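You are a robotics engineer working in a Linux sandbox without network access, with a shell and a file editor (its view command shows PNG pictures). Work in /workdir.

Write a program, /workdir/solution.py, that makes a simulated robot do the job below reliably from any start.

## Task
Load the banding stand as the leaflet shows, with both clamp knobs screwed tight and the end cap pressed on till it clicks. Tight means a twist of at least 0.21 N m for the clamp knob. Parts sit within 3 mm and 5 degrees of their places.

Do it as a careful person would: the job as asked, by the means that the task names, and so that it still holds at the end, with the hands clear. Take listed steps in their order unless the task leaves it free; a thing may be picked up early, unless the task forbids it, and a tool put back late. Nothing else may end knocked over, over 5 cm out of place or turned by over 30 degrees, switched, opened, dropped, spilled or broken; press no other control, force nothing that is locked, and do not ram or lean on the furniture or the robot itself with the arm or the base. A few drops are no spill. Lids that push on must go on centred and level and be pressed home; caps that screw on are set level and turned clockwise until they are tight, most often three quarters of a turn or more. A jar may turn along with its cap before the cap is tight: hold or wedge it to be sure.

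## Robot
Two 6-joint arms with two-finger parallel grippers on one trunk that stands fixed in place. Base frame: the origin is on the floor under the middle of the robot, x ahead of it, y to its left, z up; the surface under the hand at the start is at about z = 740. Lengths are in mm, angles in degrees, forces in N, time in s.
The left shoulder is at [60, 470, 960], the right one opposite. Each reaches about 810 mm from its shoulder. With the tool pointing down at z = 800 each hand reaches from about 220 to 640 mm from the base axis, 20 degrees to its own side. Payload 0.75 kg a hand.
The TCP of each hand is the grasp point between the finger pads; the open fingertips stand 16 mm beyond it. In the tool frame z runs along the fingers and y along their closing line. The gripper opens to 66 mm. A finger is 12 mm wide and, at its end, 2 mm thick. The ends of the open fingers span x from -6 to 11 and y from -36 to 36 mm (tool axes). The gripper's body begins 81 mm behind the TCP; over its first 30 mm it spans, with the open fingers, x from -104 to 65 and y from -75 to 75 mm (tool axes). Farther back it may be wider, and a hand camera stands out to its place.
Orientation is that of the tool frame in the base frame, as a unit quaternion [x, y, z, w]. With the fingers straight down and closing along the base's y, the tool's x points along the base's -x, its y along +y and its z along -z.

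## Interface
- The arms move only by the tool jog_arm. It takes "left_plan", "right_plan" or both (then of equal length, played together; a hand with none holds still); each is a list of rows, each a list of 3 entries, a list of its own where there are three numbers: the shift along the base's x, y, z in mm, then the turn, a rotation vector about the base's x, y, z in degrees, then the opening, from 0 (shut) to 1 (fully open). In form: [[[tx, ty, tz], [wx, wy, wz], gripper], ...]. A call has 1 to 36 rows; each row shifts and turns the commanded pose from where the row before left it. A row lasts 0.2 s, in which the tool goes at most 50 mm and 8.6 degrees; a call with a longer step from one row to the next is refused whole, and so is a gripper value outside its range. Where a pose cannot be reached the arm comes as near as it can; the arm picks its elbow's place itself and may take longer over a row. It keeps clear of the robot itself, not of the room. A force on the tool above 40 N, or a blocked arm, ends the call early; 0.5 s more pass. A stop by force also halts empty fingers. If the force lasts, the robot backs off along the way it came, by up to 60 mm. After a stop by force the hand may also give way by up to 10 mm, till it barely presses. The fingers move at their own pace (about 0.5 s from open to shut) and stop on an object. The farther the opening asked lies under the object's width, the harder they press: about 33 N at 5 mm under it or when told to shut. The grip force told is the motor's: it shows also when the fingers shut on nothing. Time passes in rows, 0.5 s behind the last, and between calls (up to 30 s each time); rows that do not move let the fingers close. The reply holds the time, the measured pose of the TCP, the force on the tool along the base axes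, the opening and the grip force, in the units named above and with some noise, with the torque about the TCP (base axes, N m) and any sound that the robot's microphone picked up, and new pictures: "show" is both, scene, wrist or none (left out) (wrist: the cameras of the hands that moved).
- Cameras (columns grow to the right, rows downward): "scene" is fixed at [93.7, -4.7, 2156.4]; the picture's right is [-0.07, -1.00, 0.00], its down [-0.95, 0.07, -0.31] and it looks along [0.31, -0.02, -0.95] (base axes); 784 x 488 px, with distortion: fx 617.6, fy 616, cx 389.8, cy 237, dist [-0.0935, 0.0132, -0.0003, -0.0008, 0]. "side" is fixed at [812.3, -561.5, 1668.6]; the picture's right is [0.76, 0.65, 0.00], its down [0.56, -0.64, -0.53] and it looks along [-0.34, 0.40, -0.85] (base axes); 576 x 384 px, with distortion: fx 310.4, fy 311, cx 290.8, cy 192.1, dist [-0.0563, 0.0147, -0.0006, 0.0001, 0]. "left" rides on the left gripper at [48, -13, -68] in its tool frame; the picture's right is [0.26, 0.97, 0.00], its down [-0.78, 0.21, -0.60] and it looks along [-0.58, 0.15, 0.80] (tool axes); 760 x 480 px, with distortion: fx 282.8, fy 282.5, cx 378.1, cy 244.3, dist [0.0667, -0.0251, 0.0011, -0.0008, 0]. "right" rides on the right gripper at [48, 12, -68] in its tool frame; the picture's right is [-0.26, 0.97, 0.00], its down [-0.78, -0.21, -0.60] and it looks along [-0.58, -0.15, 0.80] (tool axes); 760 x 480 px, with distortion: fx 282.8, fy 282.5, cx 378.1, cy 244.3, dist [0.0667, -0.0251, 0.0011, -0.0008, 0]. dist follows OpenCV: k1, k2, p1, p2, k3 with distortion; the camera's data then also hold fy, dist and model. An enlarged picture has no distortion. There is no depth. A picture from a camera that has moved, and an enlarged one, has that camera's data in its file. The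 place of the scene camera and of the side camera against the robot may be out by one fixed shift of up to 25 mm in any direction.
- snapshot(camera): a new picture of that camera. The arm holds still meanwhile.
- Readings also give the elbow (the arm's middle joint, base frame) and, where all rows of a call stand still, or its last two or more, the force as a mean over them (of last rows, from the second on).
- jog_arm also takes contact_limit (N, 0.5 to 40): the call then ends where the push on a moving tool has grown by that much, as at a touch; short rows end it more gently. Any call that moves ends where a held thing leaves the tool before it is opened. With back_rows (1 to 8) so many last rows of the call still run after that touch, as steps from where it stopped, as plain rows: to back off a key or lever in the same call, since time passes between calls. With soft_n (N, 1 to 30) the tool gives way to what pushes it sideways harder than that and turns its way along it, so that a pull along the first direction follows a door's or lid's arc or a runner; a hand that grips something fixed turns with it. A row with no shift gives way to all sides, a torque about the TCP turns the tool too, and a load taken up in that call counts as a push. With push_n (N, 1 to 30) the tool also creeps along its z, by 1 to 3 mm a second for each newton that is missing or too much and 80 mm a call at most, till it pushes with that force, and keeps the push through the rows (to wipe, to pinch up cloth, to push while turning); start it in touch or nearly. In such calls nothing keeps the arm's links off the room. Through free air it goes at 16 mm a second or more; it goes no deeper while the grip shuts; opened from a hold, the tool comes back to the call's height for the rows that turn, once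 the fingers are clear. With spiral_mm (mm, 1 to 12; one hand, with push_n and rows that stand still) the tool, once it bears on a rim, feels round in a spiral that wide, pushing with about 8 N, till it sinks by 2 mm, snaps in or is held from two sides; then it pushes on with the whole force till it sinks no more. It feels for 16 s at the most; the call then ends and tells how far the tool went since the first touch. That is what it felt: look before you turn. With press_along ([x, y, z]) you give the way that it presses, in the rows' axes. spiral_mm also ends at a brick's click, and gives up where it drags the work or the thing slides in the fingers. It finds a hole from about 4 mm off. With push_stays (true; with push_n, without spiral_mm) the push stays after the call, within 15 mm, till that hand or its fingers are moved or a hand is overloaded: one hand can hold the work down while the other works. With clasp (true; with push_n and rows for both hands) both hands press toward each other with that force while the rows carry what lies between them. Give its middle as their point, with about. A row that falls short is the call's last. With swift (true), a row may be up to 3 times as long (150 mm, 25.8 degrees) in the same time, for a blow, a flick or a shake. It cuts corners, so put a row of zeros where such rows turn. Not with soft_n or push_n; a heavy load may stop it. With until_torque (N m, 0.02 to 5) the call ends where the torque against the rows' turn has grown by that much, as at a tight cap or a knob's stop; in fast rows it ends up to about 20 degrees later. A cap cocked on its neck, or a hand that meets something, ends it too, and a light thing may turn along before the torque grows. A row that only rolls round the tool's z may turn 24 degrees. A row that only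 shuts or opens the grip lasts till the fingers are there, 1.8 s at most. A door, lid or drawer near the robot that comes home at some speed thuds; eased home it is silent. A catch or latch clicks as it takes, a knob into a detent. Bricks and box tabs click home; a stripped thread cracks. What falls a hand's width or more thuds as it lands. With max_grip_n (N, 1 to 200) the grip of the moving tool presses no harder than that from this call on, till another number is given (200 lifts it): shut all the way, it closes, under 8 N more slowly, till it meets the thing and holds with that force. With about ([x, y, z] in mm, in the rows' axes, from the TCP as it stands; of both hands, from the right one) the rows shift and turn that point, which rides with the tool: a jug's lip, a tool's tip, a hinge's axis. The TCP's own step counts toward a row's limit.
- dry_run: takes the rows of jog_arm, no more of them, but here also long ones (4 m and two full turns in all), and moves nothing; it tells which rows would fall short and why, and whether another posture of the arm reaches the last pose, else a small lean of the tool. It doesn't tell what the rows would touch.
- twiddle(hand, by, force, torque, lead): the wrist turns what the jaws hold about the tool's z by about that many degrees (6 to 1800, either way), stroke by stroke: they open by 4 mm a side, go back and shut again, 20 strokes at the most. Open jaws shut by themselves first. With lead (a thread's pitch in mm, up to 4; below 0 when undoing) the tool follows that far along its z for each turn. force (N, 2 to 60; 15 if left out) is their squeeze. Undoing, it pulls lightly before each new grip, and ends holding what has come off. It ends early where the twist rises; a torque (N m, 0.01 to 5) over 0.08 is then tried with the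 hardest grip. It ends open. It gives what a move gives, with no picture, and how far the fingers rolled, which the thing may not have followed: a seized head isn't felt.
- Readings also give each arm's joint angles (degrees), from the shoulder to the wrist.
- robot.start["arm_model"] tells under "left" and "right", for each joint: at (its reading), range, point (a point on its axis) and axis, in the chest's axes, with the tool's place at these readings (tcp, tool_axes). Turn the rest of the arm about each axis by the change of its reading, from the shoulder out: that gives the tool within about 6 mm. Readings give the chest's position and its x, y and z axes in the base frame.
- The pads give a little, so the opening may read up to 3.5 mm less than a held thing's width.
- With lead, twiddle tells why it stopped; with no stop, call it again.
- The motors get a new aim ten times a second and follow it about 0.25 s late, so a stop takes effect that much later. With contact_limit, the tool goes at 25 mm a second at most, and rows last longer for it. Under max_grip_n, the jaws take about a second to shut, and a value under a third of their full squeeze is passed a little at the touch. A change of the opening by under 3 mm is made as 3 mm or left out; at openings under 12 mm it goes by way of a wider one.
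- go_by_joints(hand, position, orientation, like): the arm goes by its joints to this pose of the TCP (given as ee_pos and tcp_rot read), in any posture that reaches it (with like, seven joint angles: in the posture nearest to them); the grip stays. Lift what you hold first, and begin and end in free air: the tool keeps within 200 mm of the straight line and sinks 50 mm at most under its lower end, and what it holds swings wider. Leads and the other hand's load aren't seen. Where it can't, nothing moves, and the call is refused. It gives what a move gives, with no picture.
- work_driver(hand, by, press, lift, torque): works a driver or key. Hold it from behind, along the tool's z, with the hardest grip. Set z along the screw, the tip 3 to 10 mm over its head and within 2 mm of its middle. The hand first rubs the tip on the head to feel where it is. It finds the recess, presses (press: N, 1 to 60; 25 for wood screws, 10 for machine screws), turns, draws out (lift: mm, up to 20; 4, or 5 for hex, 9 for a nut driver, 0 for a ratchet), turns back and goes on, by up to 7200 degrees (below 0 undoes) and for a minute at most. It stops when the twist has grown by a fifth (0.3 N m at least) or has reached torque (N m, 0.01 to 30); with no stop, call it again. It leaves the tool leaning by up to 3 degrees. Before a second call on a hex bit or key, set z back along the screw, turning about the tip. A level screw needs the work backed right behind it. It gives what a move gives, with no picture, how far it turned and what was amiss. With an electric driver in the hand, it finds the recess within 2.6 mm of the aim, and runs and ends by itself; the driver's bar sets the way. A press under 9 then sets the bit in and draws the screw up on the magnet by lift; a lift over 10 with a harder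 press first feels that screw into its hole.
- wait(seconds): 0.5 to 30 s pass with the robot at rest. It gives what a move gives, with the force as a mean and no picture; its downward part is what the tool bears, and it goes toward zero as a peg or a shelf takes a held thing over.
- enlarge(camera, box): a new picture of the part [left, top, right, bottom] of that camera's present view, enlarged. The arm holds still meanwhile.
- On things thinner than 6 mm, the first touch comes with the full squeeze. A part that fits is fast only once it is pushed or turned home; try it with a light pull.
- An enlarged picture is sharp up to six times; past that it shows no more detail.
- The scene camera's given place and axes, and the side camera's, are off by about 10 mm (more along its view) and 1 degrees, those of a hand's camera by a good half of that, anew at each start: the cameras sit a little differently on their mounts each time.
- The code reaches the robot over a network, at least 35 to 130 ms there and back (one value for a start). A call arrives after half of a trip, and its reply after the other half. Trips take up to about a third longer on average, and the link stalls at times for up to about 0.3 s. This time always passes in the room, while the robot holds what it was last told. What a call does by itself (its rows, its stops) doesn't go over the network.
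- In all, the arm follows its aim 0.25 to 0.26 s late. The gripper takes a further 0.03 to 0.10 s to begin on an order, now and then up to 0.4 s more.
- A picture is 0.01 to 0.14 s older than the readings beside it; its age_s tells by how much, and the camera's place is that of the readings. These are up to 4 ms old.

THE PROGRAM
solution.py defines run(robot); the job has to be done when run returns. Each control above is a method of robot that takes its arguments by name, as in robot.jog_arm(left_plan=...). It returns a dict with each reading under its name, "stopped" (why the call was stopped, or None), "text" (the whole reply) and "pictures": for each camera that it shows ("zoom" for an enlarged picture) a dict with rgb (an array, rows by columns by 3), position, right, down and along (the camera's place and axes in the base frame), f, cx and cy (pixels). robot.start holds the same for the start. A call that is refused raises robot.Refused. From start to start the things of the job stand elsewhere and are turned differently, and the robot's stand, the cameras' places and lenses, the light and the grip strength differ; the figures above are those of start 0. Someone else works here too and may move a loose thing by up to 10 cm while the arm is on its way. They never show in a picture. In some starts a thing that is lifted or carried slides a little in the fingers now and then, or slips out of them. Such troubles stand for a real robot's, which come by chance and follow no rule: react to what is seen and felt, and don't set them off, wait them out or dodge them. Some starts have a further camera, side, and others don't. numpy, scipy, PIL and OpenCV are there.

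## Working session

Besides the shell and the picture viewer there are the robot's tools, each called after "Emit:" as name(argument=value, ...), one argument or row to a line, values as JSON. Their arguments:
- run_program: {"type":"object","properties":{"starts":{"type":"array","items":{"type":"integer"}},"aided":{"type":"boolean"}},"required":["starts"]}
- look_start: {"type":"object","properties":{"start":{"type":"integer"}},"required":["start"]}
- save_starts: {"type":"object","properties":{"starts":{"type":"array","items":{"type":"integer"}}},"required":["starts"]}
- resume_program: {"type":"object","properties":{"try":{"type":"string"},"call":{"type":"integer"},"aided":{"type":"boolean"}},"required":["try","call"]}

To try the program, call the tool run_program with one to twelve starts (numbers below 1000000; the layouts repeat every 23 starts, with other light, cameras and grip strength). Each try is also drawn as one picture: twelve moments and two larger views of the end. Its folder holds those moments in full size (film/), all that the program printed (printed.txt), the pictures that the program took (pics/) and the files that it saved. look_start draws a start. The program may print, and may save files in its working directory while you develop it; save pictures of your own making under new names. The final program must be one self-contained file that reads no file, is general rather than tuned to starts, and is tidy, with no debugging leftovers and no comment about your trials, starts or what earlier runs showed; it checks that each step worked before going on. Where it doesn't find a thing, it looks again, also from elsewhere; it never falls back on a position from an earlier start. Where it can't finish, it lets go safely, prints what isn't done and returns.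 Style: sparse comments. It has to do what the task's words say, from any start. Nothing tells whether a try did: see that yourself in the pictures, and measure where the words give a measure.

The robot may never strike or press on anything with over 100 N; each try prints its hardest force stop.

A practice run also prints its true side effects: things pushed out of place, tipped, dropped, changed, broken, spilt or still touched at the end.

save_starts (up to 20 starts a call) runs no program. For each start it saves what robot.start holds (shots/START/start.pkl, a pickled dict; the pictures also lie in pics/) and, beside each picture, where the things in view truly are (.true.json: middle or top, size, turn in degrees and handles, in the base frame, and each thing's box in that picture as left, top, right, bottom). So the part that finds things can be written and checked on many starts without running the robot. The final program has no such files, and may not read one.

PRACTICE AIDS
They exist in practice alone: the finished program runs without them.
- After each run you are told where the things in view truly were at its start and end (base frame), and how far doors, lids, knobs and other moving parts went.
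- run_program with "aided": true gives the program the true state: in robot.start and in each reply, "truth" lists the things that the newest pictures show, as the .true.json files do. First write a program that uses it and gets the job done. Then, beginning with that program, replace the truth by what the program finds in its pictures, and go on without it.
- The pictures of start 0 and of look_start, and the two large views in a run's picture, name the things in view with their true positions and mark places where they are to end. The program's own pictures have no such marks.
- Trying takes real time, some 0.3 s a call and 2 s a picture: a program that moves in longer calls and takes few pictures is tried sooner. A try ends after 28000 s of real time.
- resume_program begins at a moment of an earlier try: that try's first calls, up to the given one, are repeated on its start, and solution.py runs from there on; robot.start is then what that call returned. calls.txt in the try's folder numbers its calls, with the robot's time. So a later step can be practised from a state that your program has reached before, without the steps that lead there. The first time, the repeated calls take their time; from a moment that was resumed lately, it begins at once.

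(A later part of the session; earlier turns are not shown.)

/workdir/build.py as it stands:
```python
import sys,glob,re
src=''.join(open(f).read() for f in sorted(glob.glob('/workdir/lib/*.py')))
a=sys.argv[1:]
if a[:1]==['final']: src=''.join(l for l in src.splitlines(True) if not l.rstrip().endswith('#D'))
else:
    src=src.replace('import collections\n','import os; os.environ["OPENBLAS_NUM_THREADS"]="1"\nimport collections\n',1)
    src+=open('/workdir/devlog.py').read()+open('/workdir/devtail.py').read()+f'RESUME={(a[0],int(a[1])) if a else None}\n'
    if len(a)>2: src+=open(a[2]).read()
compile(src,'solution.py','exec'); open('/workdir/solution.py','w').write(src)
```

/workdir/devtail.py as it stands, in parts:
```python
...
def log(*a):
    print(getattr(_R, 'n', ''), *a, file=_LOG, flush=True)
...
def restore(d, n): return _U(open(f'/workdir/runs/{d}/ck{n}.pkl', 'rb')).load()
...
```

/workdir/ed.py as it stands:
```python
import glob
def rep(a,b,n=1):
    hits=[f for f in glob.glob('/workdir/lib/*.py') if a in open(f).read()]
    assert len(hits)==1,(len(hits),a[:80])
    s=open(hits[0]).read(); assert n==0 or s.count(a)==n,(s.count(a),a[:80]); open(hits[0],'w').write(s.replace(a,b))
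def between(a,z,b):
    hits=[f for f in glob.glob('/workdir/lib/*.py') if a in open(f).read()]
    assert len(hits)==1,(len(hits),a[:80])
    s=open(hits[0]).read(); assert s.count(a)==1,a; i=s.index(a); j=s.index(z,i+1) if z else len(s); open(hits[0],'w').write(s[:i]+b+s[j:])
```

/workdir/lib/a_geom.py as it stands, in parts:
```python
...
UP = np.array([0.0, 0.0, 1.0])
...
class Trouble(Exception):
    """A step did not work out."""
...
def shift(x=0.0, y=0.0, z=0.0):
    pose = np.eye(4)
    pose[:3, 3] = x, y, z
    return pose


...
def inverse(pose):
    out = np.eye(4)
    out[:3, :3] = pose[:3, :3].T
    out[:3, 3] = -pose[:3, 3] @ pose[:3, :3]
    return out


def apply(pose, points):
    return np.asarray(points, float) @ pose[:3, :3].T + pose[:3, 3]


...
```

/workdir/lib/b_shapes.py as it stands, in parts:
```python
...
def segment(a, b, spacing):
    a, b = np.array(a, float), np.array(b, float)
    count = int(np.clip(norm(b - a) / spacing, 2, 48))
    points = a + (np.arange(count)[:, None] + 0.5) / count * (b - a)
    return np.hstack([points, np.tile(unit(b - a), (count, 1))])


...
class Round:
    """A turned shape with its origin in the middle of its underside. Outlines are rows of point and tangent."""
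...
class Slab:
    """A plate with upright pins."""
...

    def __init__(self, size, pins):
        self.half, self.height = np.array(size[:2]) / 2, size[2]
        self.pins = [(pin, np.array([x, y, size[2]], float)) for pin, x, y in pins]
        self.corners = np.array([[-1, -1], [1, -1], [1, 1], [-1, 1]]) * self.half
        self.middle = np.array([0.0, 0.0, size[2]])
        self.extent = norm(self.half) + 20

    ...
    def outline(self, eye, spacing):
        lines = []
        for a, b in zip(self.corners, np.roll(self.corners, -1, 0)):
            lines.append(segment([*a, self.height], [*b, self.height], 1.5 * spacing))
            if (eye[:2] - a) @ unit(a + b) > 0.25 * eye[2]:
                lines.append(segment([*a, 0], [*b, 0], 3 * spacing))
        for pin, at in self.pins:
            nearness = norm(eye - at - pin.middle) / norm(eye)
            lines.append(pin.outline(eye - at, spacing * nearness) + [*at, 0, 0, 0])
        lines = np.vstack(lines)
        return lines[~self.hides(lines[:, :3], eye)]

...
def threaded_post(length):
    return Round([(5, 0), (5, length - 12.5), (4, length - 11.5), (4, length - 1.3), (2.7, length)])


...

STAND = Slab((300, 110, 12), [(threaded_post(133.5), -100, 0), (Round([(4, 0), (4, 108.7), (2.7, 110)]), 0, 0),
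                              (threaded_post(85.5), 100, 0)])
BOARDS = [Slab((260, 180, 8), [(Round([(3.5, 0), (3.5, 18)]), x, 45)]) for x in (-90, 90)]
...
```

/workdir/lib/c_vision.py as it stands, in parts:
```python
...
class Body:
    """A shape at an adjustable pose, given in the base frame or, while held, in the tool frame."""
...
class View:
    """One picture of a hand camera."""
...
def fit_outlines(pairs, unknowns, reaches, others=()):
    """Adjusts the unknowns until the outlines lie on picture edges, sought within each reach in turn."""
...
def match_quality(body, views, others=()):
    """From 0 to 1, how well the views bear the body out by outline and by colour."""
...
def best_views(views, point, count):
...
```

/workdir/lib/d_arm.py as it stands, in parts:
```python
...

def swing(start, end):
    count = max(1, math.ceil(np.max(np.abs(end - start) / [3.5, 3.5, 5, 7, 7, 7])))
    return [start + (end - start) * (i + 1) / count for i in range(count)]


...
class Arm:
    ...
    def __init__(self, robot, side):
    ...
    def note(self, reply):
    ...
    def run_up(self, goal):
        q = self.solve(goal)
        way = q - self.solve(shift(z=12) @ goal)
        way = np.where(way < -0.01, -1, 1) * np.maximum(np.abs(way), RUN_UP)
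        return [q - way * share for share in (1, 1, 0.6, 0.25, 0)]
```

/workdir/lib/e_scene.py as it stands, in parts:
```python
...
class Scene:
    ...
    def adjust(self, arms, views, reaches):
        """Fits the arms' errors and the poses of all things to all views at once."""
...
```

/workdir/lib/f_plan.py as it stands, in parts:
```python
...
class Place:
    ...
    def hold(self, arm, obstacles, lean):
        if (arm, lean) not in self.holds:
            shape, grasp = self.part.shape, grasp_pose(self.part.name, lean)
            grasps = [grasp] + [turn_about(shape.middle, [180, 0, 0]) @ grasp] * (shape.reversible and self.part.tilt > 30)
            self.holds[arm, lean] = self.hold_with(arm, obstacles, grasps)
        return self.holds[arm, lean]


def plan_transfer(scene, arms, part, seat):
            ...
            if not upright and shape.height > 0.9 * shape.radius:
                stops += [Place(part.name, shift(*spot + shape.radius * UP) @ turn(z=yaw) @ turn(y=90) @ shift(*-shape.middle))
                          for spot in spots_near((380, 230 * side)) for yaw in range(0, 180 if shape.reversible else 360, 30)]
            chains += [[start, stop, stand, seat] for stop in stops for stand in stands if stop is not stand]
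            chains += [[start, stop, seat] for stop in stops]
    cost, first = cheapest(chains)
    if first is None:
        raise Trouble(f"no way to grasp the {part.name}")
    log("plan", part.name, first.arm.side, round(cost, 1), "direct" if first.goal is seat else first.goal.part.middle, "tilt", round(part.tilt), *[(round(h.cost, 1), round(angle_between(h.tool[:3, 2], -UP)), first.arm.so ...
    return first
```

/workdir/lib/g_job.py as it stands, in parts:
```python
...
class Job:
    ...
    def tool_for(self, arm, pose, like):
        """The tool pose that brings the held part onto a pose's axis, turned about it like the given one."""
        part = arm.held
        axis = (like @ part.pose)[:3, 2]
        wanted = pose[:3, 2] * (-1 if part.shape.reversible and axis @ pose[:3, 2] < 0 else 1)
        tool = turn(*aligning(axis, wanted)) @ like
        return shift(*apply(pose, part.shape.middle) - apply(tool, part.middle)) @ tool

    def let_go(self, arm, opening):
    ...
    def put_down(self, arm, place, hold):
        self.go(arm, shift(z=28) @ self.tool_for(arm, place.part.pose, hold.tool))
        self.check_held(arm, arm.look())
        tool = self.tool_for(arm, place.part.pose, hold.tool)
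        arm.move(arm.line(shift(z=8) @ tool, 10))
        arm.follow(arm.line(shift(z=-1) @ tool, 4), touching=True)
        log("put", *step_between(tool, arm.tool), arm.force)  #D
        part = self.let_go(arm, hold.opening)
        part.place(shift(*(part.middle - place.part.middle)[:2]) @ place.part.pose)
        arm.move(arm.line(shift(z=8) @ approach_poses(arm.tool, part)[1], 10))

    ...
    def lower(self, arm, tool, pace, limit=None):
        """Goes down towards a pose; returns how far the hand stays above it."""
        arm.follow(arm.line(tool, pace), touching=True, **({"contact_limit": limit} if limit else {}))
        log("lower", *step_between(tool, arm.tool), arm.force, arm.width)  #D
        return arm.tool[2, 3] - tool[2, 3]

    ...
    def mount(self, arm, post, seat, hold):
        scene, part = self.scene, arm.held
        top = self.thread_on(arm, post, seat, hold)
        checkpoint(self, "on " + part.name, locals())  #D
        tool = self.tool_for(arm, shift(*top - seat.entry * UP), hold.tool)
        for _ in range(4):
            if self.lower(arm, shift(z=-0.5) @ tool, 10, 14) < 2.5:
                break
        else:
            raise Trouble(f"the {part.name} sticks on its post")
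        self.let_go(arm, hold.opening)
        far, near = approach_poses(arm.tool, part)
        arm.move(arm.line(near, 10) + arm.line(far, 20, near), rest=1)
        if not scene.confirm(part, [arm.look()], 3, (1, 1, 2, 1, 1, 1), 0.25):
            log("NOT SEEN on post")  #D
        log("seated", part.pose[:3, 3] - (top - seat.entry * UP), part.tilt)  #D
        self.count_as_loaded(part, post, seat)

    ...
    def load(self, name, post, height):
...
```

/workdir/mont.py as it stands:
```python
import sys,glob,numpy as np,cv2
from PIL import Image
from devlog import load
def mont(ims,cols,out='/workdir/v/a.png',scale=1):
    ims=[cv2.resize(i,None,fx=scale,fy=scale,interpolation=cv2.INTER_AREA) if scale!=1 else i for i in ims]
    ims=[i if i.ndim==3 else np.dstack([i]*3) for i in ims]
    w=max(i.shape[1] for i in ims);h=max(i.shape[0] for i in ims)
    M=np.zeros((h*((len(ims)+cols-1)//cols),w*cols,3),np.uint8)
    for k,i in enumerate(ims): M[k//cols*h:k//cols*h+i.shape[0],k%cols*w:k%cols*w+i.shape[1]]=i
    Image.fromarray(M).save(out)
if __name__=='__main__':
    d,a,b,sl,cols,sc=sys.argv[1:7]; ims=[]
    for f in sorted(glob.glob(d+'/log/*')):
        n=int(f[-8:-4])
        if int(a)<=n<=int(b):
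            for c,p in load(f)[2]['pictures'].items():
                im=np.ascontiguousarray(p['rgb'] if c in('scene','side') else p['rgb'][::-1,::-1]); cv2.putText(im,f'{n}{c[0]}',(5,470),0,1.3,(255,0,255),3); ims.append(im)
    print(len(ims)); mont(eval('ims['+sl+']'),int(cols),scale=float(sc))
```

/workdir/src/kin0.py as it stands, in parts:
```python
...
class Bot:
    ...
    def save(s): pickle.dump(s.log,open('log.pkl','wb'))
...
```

View /workdir/runs/010_start4/film.png

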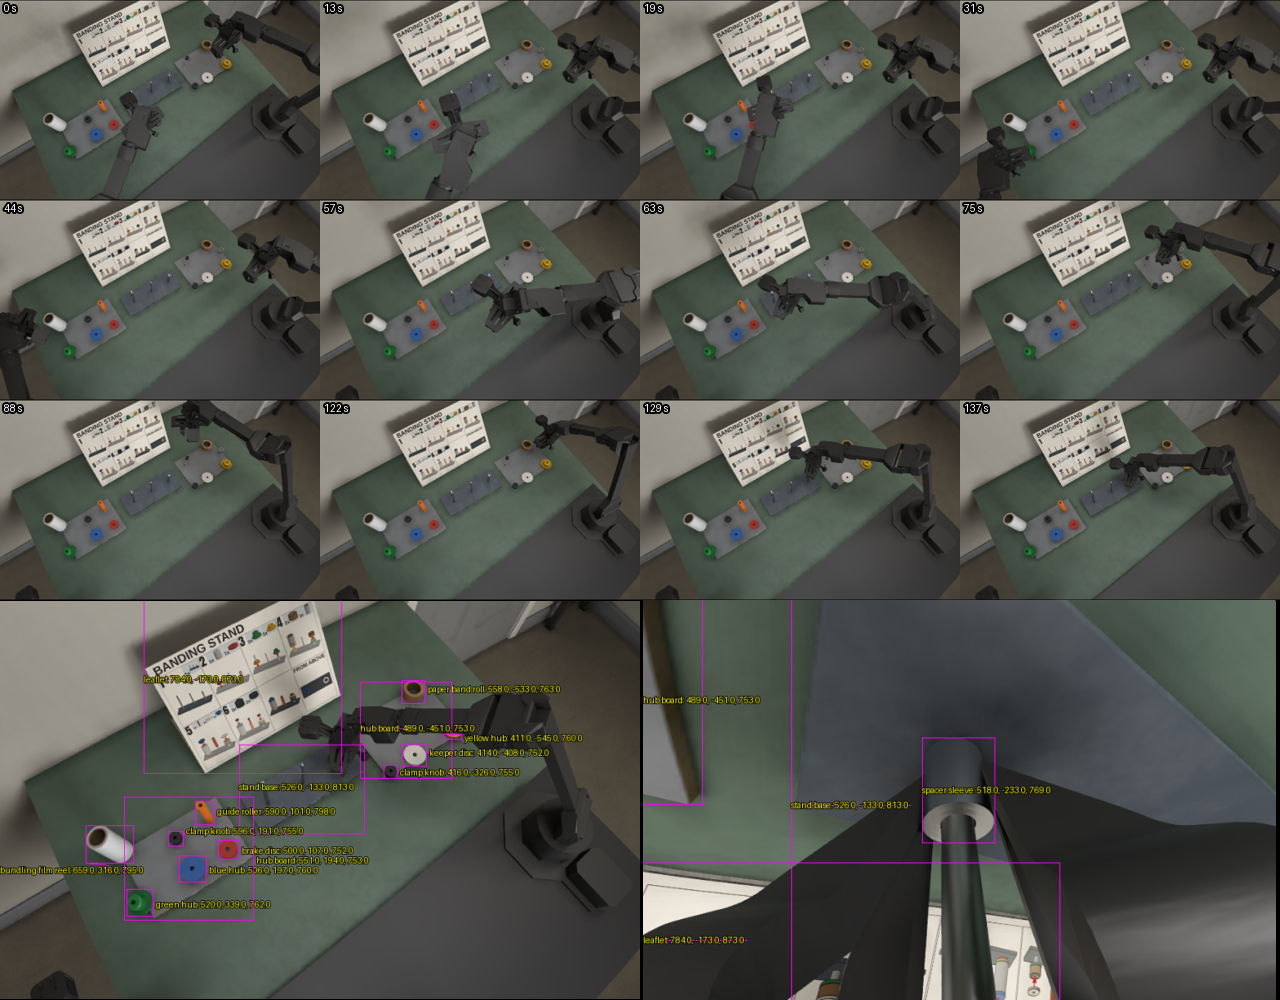

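```bash
cd /workdir && mkdir -p x && cat > x/e1.py <<'E'
def tr(robot, name, cam='right'):
    r = robot.snapshot(camera=cam)
    return [(np.array(t['centre']), t.get('tilt'), t.get('yaw')) for t in r['truth'] if name in t['name']]
def experiment(job, robot, arm, post, seat, hold, top, **k):
    tool = job.tool_for(arm, shift(*top - seat.entry * UP), hold.tool)
    log('post top in tool frame', apply(inverse(tool), top))
    for dz in (40,20,12,8,5,2,-1,-3,-5,-8):
        job.lower(arm, shift(z=dz) @ tool, 10)
        log(dz, apply(inverse(arm.tool), top), arm.torque*100, tr(robot, 'sleeve') if dz<9 else '')
E
python build.py 010_start4 71 x/e1.py
```

```text
(no output)
```

Emit:
resume_program(
  try="010_start4",
  call=71,
  aided=true,
)

```text
start 4: the program ran to its end; ended at 141 s after 17 calls; force stops 0; side effects: band spacer is still touched; picture: runs/011_start4/film.png
truly, at the start (base frame, mm): stand base middle [526.0, -133.0, 813.0], turned -95.0 degrees; brake disc middle [500.0, 107.0, 752.0], turned -94.0 degrees; yellow hub middle [411.0, -545.0, 760.0], turned -18.0 degrees; bundling film reel middle [659.0, 316.0, 795.0], turned 11.0 degrees; blue hub middle [506.0, 197.0, 760.0], turned -94.0 degrees; guide roller middle [590.0, 101.0, 798.0], turned -94.0 degrees; spacer sleeve middle [487.0, -573.0, 763.0], turned 10.0 degrees; green hub middle [520.0, 339.0, 762.0], turned -32.0 degrees; paper band roll middle [558.0, -533.0, 763.0], turned -162.0 degrees; keeper disc middle [414.0, -408.0, 752.0], turned 98.0 degrees; clamp knob middle [596.0, 191.0, 755.0], turned 86.0 degrees; clamp knob middle [416.0, -326.0, 755.0], turned -69.0 degrees; end cap middle [565.0, -403.0, 755.0], turned 87.0 degrees; hub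 board middle [489.0, -451.0, 753.0], turned -95.0 degrees; hub board middle [551.0, 194.0, 753.0], turned -94.0 degrees
truly, at the end (base frame, mm): stand base middle [526.0, -133.0, 813.0], turned -95.0 degrees; brake disc middle [500.0, 107.0, 752.0], turned -94.0 degrees; yellow hub middle [411.0, -545.0, 760.0], turned -18.0 degrees; bundling film reel middle [659.0, 316.0, 795.0], turned 11.0 degrees; blue hub middle [506.0, 197.0, 760.0], turned -94.0 degrees; guide roller middle [590.0, 101.0, 798.0], turned -94.0 degrees; spacer sleeve middle [518.0, -232.0, 769.0], turned 61.0 degrees; green hub middle [520.0, 339.0, 762.0], turned -32.0 degrees; paper band roll middle [558.0, -533.0, 763.0], turned -162.0 degrees; keeper disc middle [414.0, -408.0, 752.0], turned 98.0 degrees; clamp knob middle [596.0, 191.0, 755.0], turned 86.0 degrees; clamp knob middle [416.0, -326.0, 755.0], turned -69.0 degrees; end cap middle [565.0, -403.0, 755.0], turned 87.0 degrees; hub board middle [489.0, -451.0, 753.0], turned -95.0 degrees; leaflet middle [784.0, -173.0, 873.0], turned -94.0 degrees; hub board middle [551.0, 194.0, 753.0], turned -94.0 degrees
```

```bash
cd /workdir; cat runs/011*/out.txt
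```

```text
71 post top in tool frame [-10.2  -0.2 -61.2]
72 lower [-1.4  0.1  0.4] [ 0.1 -0.  -0.3] [0.4 0.  2.4] 19.5
72 40 [ -3.3  -1.1 -21.3] [-7.  6.  3.] 
73 lower [-0.7  0.2  1.6] [-0.3  0.1  0.1] [-2.2 -2.5  2.8] 19.5
73 20 [ -6.2  -0.8 -40. ] [-2.  7. -1.] 
74 lower [-1.9 -1.  -0.1] [-0.2  0.3 -0.1] [0.6 0.1 1.3] 19.5
74 12 [ -9.6  -0.5 -49.1] [-6.  0.  4.] 
75 lower [-0.4 -0.1  1.7] [-0.1 -0.1 -0.4] [-4.  -2.1  1.5] 19.5
76 8 [ -8.7  -0.5 -51.6] [-1. 12. -2.] [(array([ 518., -232.,  776.]), 0, 61.0)]
77 lower [-0.7 -0.1  1. ] [-0.1  0.1 -0.4] [-1.6 -0.8  1.6] 19.5
78 5 [ -9.6  -0.6 -55.2] [-3.  6.  4.] [(array([ 518., -232.,  772.]), 0, 61.0)]
79 lower [-0.8 -0.2  1. ] [-0.2 -0.1  0.2] [-1.2 -0.9  0.4] 19.5
80 2 [-10.3  -0.8 -58.1] [-6. 12.  4.] [(array([ 518., -232.,  769.]), 0, 62.0)]
81 lower [-0.6 -0.1  3.7] [-0.1 -0.  -0.1] [-8.  -4.3  6.6] 19.5
82 -1 [-10.2  -0.6 -58.4] [-11.  26.   6.] [(array([ 518., -232.,  769.]), 0, 61.0)]
83 lower [-0.5 -0.2  5.7] [ 0.   0.  -0.3] [-7.8 -4.6 10.7] 19.5
84 -3 [-10.2  -0.3 -58.4] [-14.  29.   3.] [(array([ 518., -232.,  769.]), 0, 61.0)]
85 lower [-0.5 -0.2  7.6] [ 0.   0.  -0.3] [-9.5 -5.3 12.4] 19.5
86 -5 [-10.2  -0.3 -58.5] [-11.  25.   6.] [(array([ 518., -232.,  769.]), 0, 61.0)]
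87 lower [-0.4 -0.2 10.5] [ 0.   0.  -0.3] [-13.4  -6.4  18.5] 19.5
88 -8 [-10.2  -0.3 -58.6] [-11.  24.   2.] [(array([ 518., -232.,  769.]), 0, 61.0)]
88 END t None cpu 1
```

```bash
cd /workdir && python - <<'E'
from ed import *
rep("if self.lower(arm, shift(z=-0.5) @ tool, 10, 14) < 2.5:","if self.lower(arm, shift(z=-0.5) @ tool, 10, 14) < 5:")
E
python build.py 010_start4 57
```

```text
(no output)
```

Emit:
resume_program(
  try="010_start4",
  call=57,
  aided=true,
)

```text
start 4: the program ran to its end; ended at 157 s after 37 calls; force stops 0; side effects: band brake is still touched; picture: runs/012_start4/film.png
truly, at the start (base frame, mm): stand base middle [526.0, -133.0, 813.0], turned -95.0 degrees; brake disc middle [500.0, 107.0, 752.0], turned -94.0 degrees; yellow hub middle [411.0, -545.0, 760.0], turned -18.0 degrees; bundling film reel middle [659.0, 316.0, 795.0], turned 11.0 degrees; blue hub middle [506.0, 197.0, 760.0], turned -94.0 degrees; guide roller middle [590.0, 101.0, 798.0], turned -94.0 degrees; spacer sleeve middle [487.0, -573.0, 763.0], turned 10.0 degrees; green hub middle [520.0, 339.0, 762.0], turned -32.0 degrees; paper band roll middle [558.0, -533.0, 763.0], turned -162.0 degrees; keeper disc middle [414.0, -408.0, 752.0], turned 98.0 degrees; clamp knob middle [596.0, 191.0, 755.0], turned 86.0 degrees; clamp knob middle [416.0, -326.0, 755.0], turned -69.0 degrees; end cap middle [565.0, -403.0, 755.0], turned 87.0 degrees; hub board middle [489.0, -451.0, 753.0], turned -95.0 degrees; hub board middle [551.0, 194.0, 753.0], turned -94.0 degrees
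truly, at the end (base frame, mm): stand base middle [526.0, -133.0, 813.0], turned -95.0 degrees; brake disc middle [535.0, -33.0, 762.0], turned -165.0 degrees; yellow hub middle [411.0, -545.0, 760.0], turned -18.0 degrees; bundling film reel middle [659.0, 316.0, 795.0], turned 11.0 degrees; blue hub middle [506.0, 197.0, 760.0], turned -94.0 degrees; guide roller middle [590.0, 101.0, 798.0], turned -94.0 degrees; spacer sleeve middle [518.0, -232.0, 769.0], turned 60.0 degrees; green hub middle [520.0, 339.0, 762.0], turned -32.0 degrees; paper band roll middle [558.0, -533.0, 763.0], turned -162.0 degrees; keeper disc middle [414.0, -408.0, 752.0], turned 98.0 degrees; clamp knob middle [596.0, 191.0, 755.0], turned 86.0 degrees; clamp knob middle [416.0, -326.0, 755.0], turned -69.0 degrees; end cap middle [565.0, -403.0, 755.0], turned 87.0 degrees; hub board middle [551.0, 194.0, 753.0], turned -94.0 degrees; leaflet middle [784.0, -173.0, 873.0], turned -94.0 degrees; hub board middle [489.0, -451.0, 753.0], turned -95.0 degrees
solution.py", line 1535, in load
    return self.mount(step.arm, post, seat, step.target)
           ~~~~~~~~~~^^^^^^^^^^^^^^^^^^^^^^^^^^^^^^^^^^^
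  File "solution.py", line 1511, in mount
    raise Trouble(f"the {part.name} sticks on its post")
<run_path>.Trouble: the brake disc sticks on its post
```

```bash
cd /workdir; cat runs/012*/out.txt
```

```text
57 ==== CHECKPOINT spacer sleeve t 90.8 cpu 0
57 plan spacer sleeve right 2.4 direct tilt 0 (np.float64(0.2), 10, [-14, 31, 105, 1, 34, -5]) (np.float64(0.2), 10, [26, 41, 84, 4, 45, -16])
59 confirm spacer sleeve 0.81 [-0.  -0.2  0.1] [0. 0. 0.]
61 confirm spacer sleeve 0.87 [-0.   0.4  0.2] [-0. -0.  0.]
62 pick err [-1.1  0.8 -0. ] [-0.5  0.1  1.5]
63 width 19.5 22
65 confirm spacer sleeve 0.92 [ 0.8  0.  -0.3] [-0.1  0.2  0. ]
67 confirm spacer sleeve 0.92 [ 0. -0.  0.] [ 0.   0.1 -0. ]
67 confirm  0.68 [-0.1 -0.   0. ] [-0.  -0.   0.1]
68 tip [0.3 0.1 0. ] 0.66
69 home [ 4.  -3.1 -0.4]
70 home [-0.4 -0.5 -0.3]
71 lower [-0.3  0.1 -0. ] [0.  0.  0.2] [1.8 0.8 1.6] 19.5
71 ==== CHECKPOINT on spacer sleeve t 114.6 cpu 2
72 lower [-0.2  0.   3.1] [0.2 0.5 0.3] [-3.2 -1.6  6.5] 19.5
75 confirm spacer sleeve 0.74 [ 0.2 -0.1  0.5] [-0.4 -0.4  0. ]
75 seated [-0.2 -0.   3.1] 0.19086185008785966
75 ==== CHECKPOINT brake disc t None cpu 2
75 plan brake disc left 5.2 direct tilt 0 (np.float64(1.9), 43, [-53, 62, 54, 46, 73, -111]) (np.float64(1.3), 43, [-50, 61, 55, 34, 26, -46])
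78 confirm brake disc 0.95 [0.4 1.1 0.3] [-0.  0.  0.]
80 confirm brake disc 0.93 [-0.6 -0.2  0.6] [-0.1  0.   0. ]
81 pick err [ 0.5 -0.1 -0.2] [-3.9  5.2  1.4]
82 width 41.6 44
84 confirm brake disc 0.9 [ 0.2  0.1 -0.8] [ 0.1  0.2 -0.1]
86 confirm brake disc 0.92 [-0.1 -0.   0.3] [ 0.1  0.1 -0.1]
86 confirm  0.5 [-0.2  0.4  0.4] [-0.   0.  -0.4]
87 tip [0.2 0.1 0.1] 0.68
88 home [1.9 0.7 7. ]
89 home [ 0.6  0.  -0.3]
90 lower [ 0.2  0.2 -0.2] [-0.  -0.1 -0. ] [ 0.2 -0.5  1.4] 41.6
90 ==== CHECKPOINT on brake disc t 147.8 cpu 3
91 STOP stopped in row 3 (left hand): the force on the tool changed by as much as was asked; the commanded pose now lies on the row's line
91 lower [ -0.5   0.4 121.3] [ 0.5  0.1 -0.3] [-0.9  1.3 -1.7] 41.6
92 lower [-0.6  0.5  6.4] [0.1 0.4 0.1] [-2.8  3.3  2.2] 41.6
93 lower [-0.6  0.4  6.3] [0.1 0.4 0.1] [-2.6  2.5  2.1] 41.6
94 lower [-0.6  0.4  6.3] [0.1 0.4 0.1] [-3.2  2.7  2.5] 41.6
94 Traceback (most recent call last):
  File "solution.py", line 1610, in run
    else: job.work()
          ~~~~~~~~^^
  File "solution.py", line 1547, in work
    self.load(*step)
    ~~~~~~~~~^^^^^^^
  File "solution.py", line 1535, in load
    return self.mount(step.arm, post, seat, step.target)
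           ~~~~~~~~~~^^^^^^^^^^^^^^^^^^^^^^^^^^^^^^^^^^^
  File "solution.py", line 1511, in mount
    raise Trouble(f"the {part.name} sticks on its post")
<run_path>.Trouble: the brake disc sticks on its post
```

```bash
cd /workdir && ls runs/012_start4/film; cat > t7.py <<'E'
from dev import *
job,_=restore('010_start4',57)
views=[]
arms={a.side:a for a in job.arms}
for n in range(3,58):
    nm,k,r=load(f'runs/010_start4/log/{n:04d}.pkl')
    if 'left_ee_pos' in r:
        for a in arms.values(): a.note(r)
    for c,p in r['pictures'].items(): views.append(View(arms[c],p))
sc=job.scene
sc.adjust(job.arms,views,[1.2,.8,.6])
for t in load('runs/010_start4/log/0000.pkl')[2]['truth']: print(t)
near=best_views(views,sc.stand.middle,12)
for h in (10,11,12,13,14,15,16):
    s=Slab((300,110,h),[(p,a[0],a[1]) for p,a in STAND.pins]); s.pins=STAND.pins
    b=Body(s,sc.stand.pose); fit_outlines([(v,b) for v in near],[b.change],[1,.7,.5]); print(h,round(match_quality(b,near),3),b.change.x)
for p in sc.parts: print(p.name,p.middle)
E
python t7.py; python -c "
from PIL import Image
im=Image.open('/workdir/runs/012_start4/film.png').crop((0,600,1280,1000)); im.save('/workdir/v/a.png')"
```

```text
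00_0s.png
01_13s.png
02_25s.png
03_36s.png
04_51s.png
05_63s.png
06_80s.png
07_99s.png
08_112s.png
09_127s.png
10_143s.png
11_157s.png
{'name': 'stand base', 'centre': [526.0, -133.0, 813.0], 'size': [300.0, 110.0, 146.0], 'yaw': -95.0, 'tilt': 0, 'foot_top_z': [740.0, 885.0]}
{'name': 'brake disc', 'centre': [500.0, 107.0, 752.0], 'size': [44.0, 44.0, 8.0], 'yaw': -94.0, 'tilt': 0, 'foot_top_z': [748.0, 756.0]}
{'name': 'yellow hub', 'centre': [411.0, -545.0, 760.0], 'size': [58.0, 58.0, 24.0], 'yaw': -18.0, 'tilt': 0, 'foot_top_z': [748.0, 772.0]}
{'name': 'bundling film reel', 'centre': [659.0, 316.0, 795.0], 'size': [56.0, 56.0, 100.0], 'yaw': 11.0, 'tilt': 12, 'foot_top_z': [738.0, 851.0]}
{'name': 'blue hub', 'centre': [506.0, 197.0, 760.0], 'size': [58.0, 58.0, 24.0], 'yaw': -94.0, 'tilt': 0, 'foot_top_z': [748.0, 772.0]}
{'name': 'guide roller', 'centre': [590.0, 101.0, 798.0], 'size': [22.0, 22.0, 100.0], 'yaw': -94.0, 'tilt': 0, 'foot_top_z': [748.0, 848.0]}
{'name': 'spacer sleeve', 'centre': [487.0, -573.0, 763.0], 'size': [22.0, 22.0, 30.0], 'yaw': 10.0, 'tilt': 0, 'foot_top_z': [748.0, 778.0]}
{'name': 'green hub', 'centre': [520.0, 339.0, 762.0], 'size': [58.0, 58.0, 32.0], 'yaw': -32.0, 'tilt': 12, 'foot_top_z': [738.0, 786.0]}
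{'name': 'paper band roll', 'centre': [558.0, -533.0, 763.0], 'size': [56.0, 56.0, 30.0], 'yaw': -162.0, 'tilt': 0, 'foot_top_z': [748.0, 778.0]}
{'name': 'keeper disc', 'centre': [414.0, -408.0, 752.0], 'size': [58.0, 58.0, 8.0], 'yaw': 98.0, 'tilt': 0, 'foot_top_z': [748.0, 756.0]}
{'name': 'clamp knob', 'centre': [596.0, 191.0, 755.0], 'size': [32.0, 32.0, 15.0], 'yaw': 86.0, 'tilt': 0, 'foot_top_z': [748.0, 763.0]}
{'name': 'clamp knob', 'centre': [416.0, -326.0, 755.0], 'size': [32.0, 32.0, 15.0], 'yaw': -69.0, 'tilt': 0, 'foot_top_z': [748.0, 763.0]}
{'name': 'end cap', 'centre': [565.0, -403.0, 755.0], 'size': [18.0, 18.0, 15.0], 'yaw': 87.0, 'tilt': 0, 'foot_top_z': [748.0, 763.0]}
{'name': 'hub board', 'centre': [489.0, -451.0, 753.0], 'size': [260.0, 180.0, 26.0], 'yaw': -95.0, 'tilt': 0, 'foot_top_z': [740.0, 766.0]}
{'name': 'hub board', 'centre': [551.0, 194.0, 753.0], 'size': [260.0, 180.0, 26.0], 'yaw': -94.0, 'tilt': 0, 'foot_top_z': [740.0, 766.0]}
10 0.571 [ 0.15  0.04  0.1  -0.   -0.02  0.04]
11 0.597 [ 0.04 -0.01  0.1  -0.   -0.    0.02]
12 0.617 [-0.04 -0.03  0.08  0.    0.01  0.01]
13 0.617 [-0.1  -0.03  0.02 -0.01  0.01 -0.  ]
14 0.598 [-0.16 -0.07 -0.03 -0.    0.   -0.03]
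15 0.563 [-0.17 -0.1  -0.03 -0.01 -0.   -0.05]
16 0.529 [-0.11 -0.08 -0.   -0.01 -0.01 -0.03]
brake disc [502.51 108.55 751.83]
yellow hub [ 415.98 -545.82  760.31]
blue hub [508.62 198.49 760.  ]
green hub [521.66 340.65 761.76]
guide roller [592.2  102.3  798.53]
film reel [661.15 317.62 795.01]
paper roll [ 562.73 -534.08  762.68]
keeper disc [ 418.34 -409.31  751.92]
clamp knob [ 420.19 -326.89  755.54]
end cap [ 569.86 -402.96  755.62]
spacer sleeve [ 492.07 -574.43  763.03]
clamp knob [598.68 192.18 755.55]
```

View /workdir/v/a.png

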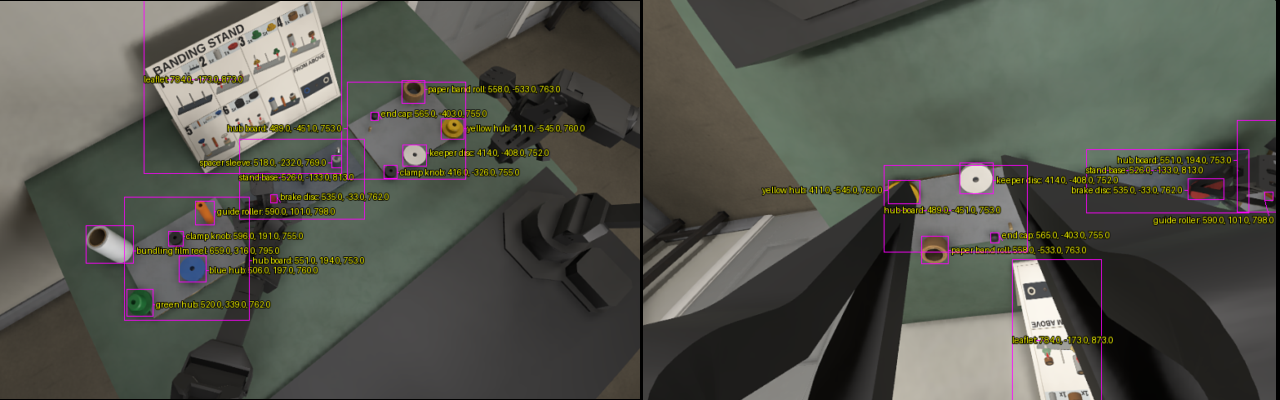

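```bash
cd /workdir && python - <<'E'
from ed import *
rep('''STAND = Slab((300, 110, 12), [(threaded_post(133.5), -100, 0), (Round([(4, 0), (4, 108.7), (2.7, 110)]), 0, 0),
                              (threaded_post(85.5), 100, 0)])''','''STAND = Slab((300, 110, 14), [(threaded_post(131.5), -100, 0), (Round([(4, 0), (4, 106.7), (2.7, 108)]), 0, 0),
                              (threaded_post(83.5), 100, 0)], bevel=1.5)''')
rep('''    def __init__(self, size, pins):
        self.half, self.height = np.array(size[:2]) / 2, size[2]''','''    def __init__(self, size, pins, bevel=0.0):
        self.half, self.height, self.edge = np.array(size[:2]) / 2, size[2], size[2] - bevel''')
rep("lines.append(segment([*a, self.height], [*b, self.height], 1.5 * spacing))","lines.append(segment([*a, self.edge], [*b, self.edge], 1.5 * spacing))")
rep("        return [q - way * share for share in (1, 1, 0.6, 0.25, 0)]","        return swing(self.q, q - way, 0.4) + [q - way * share for share in (1, 0.6, 0.25, 0)]")
rep('''def swing(start, end):
    count = max(1, math.ceil(np.max(np.abs(end - start) / [3.5, 3.5, 5, 7, 7, 7])))''','''def swing(start, end, pace=1.0):
    count = max(1, math.ceil(np.max(np.abs(end - start) / [3.5, 3.5, 5, 7, 7, 7]) / pace))''')
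between("        for _ in range(4):\n            if self.lower(arm, shift(z=-0.5)","        self.let_go(arm, hold.opening)\n        far",'''        for beyond in (0.5, 0.5, 3, 5):
            gap = self.lower(arm, shift(z=-beyond) @ tool, 10, 18) - beyond
            if gap < 2:
                break
        if gap > 7:
            raise Trouble(f"the {part.name} sticks on its post")
''')
rep("*[(round(h.cost, 1),","*[(round(float(h.cost), 1),")
E
python build.py
```

```text
(no output)
```

Emit:
run_program(
  starts=[4],
  aided=true,
)

```text
start 4: the program ran to its end; ended at 596 s after 371 calls; force stops 0; side effects: band nut1 is still touched; picture: runs/013_start4/film.png
truly, at the start (base frame, mm): stand base middle [526.0, -133.0, 813.0], turned -95.0 degrees; brake disc middle [500.0, 107.0, 752.0], turned -94.0 degrees; yellow hub middle [411.0, -545.0, 760.0], turned -18.0 degrees; bundling film reel middle [659.0, 316.0, 795.0], turned 11.0 degrees; blue hub middle [506.0, 197.0, 760.0], turned -94.0 degrees; guide roller middle [590.0, 101.0, 798.0], turned -94.0 degrees; spacer sleeve middle [487.0, -573.0, 763.0], turned 10.0 degrees; green hub middle [520.0, 339.0, 762.0], turned -32.0 degrees; paper band roll middle [558.0, -533.0, 763.0], turned -162.0 degrees; keeper disc middle [414.0, -408.0, 752.0], turned 98.0 degrees; clamp knob middle [596.0, 191.0, 755.0], turned 86.0 degrees; clamp knob middle [416.0, -326.0, 755.0], turned -69.0 degrees; end cap middle [565.0, -403.0, 755.0], turned 87.0 degrees; hub board middle [489.0, -451.0, 753.0], turned -95.0 degrees; hub board middle [551.0, 194.0, 753.0], turned -94.0 degrees
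truly, at the end (base frame, mm): stand base middle [517.0, -135.0, 813.0], turned -99.0 degrees; brake disc middle [533.0, -37.0, 758.0], turned -170.0 degrees; yellow hub middle [533.0, -36.0, 774.0], turned 91.0 degrees; bundling film reel middle [534.0, -36.0, 820.0], turned -63.0 degrees; blue hub middle [533.0, -36.0, 866.0], turned -28.0 degrees; guide roller middle [518.0, -135.0, 804.0], turned -149.0 degrees; spacer sleeve middle [501.0, -234.0, 769.0], turned 58.0 degrees; green hub middle [502.0, -234.0, 800.0], turned 169.0 degrees; paper band roll middle [502.0, -233.0, 807.0], turned -126.0 degrees; keeper disc middle [502.0, -234.0, 826.0], turned 53.0 degrees; clamp knob middle [596.0, 191.0, 755.0], turned 86.0 degrees; clamp knob middle [502.0, -234.0, 844.0], turned -79.0 degrees; end cap middle [517.0, -135.0, 863.0], turned 123.0 degrees; hub board middle [489.0, -451.0, 753.0], turned -95.0 degrees; leaflet middle [784.0, -173.0, 873.0], turned -94.0 degrees; hub board middle [551.0, 194.0, 753.0], turned -94.0 degrees
~~~^^^^^^^^^^^^^^^^^^^^^^^^^^^^^^^^^^^
  File "solution.py", line 1504, in mount
    top = self.thread_on(arm, post, seat, hold)
  File "solution.py", line 1500, in thread_on
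    raise Trouble(f"the {part.name} does not go onto its post")
<run_path>.Trouble: the clamp knob does not go onto its post
```

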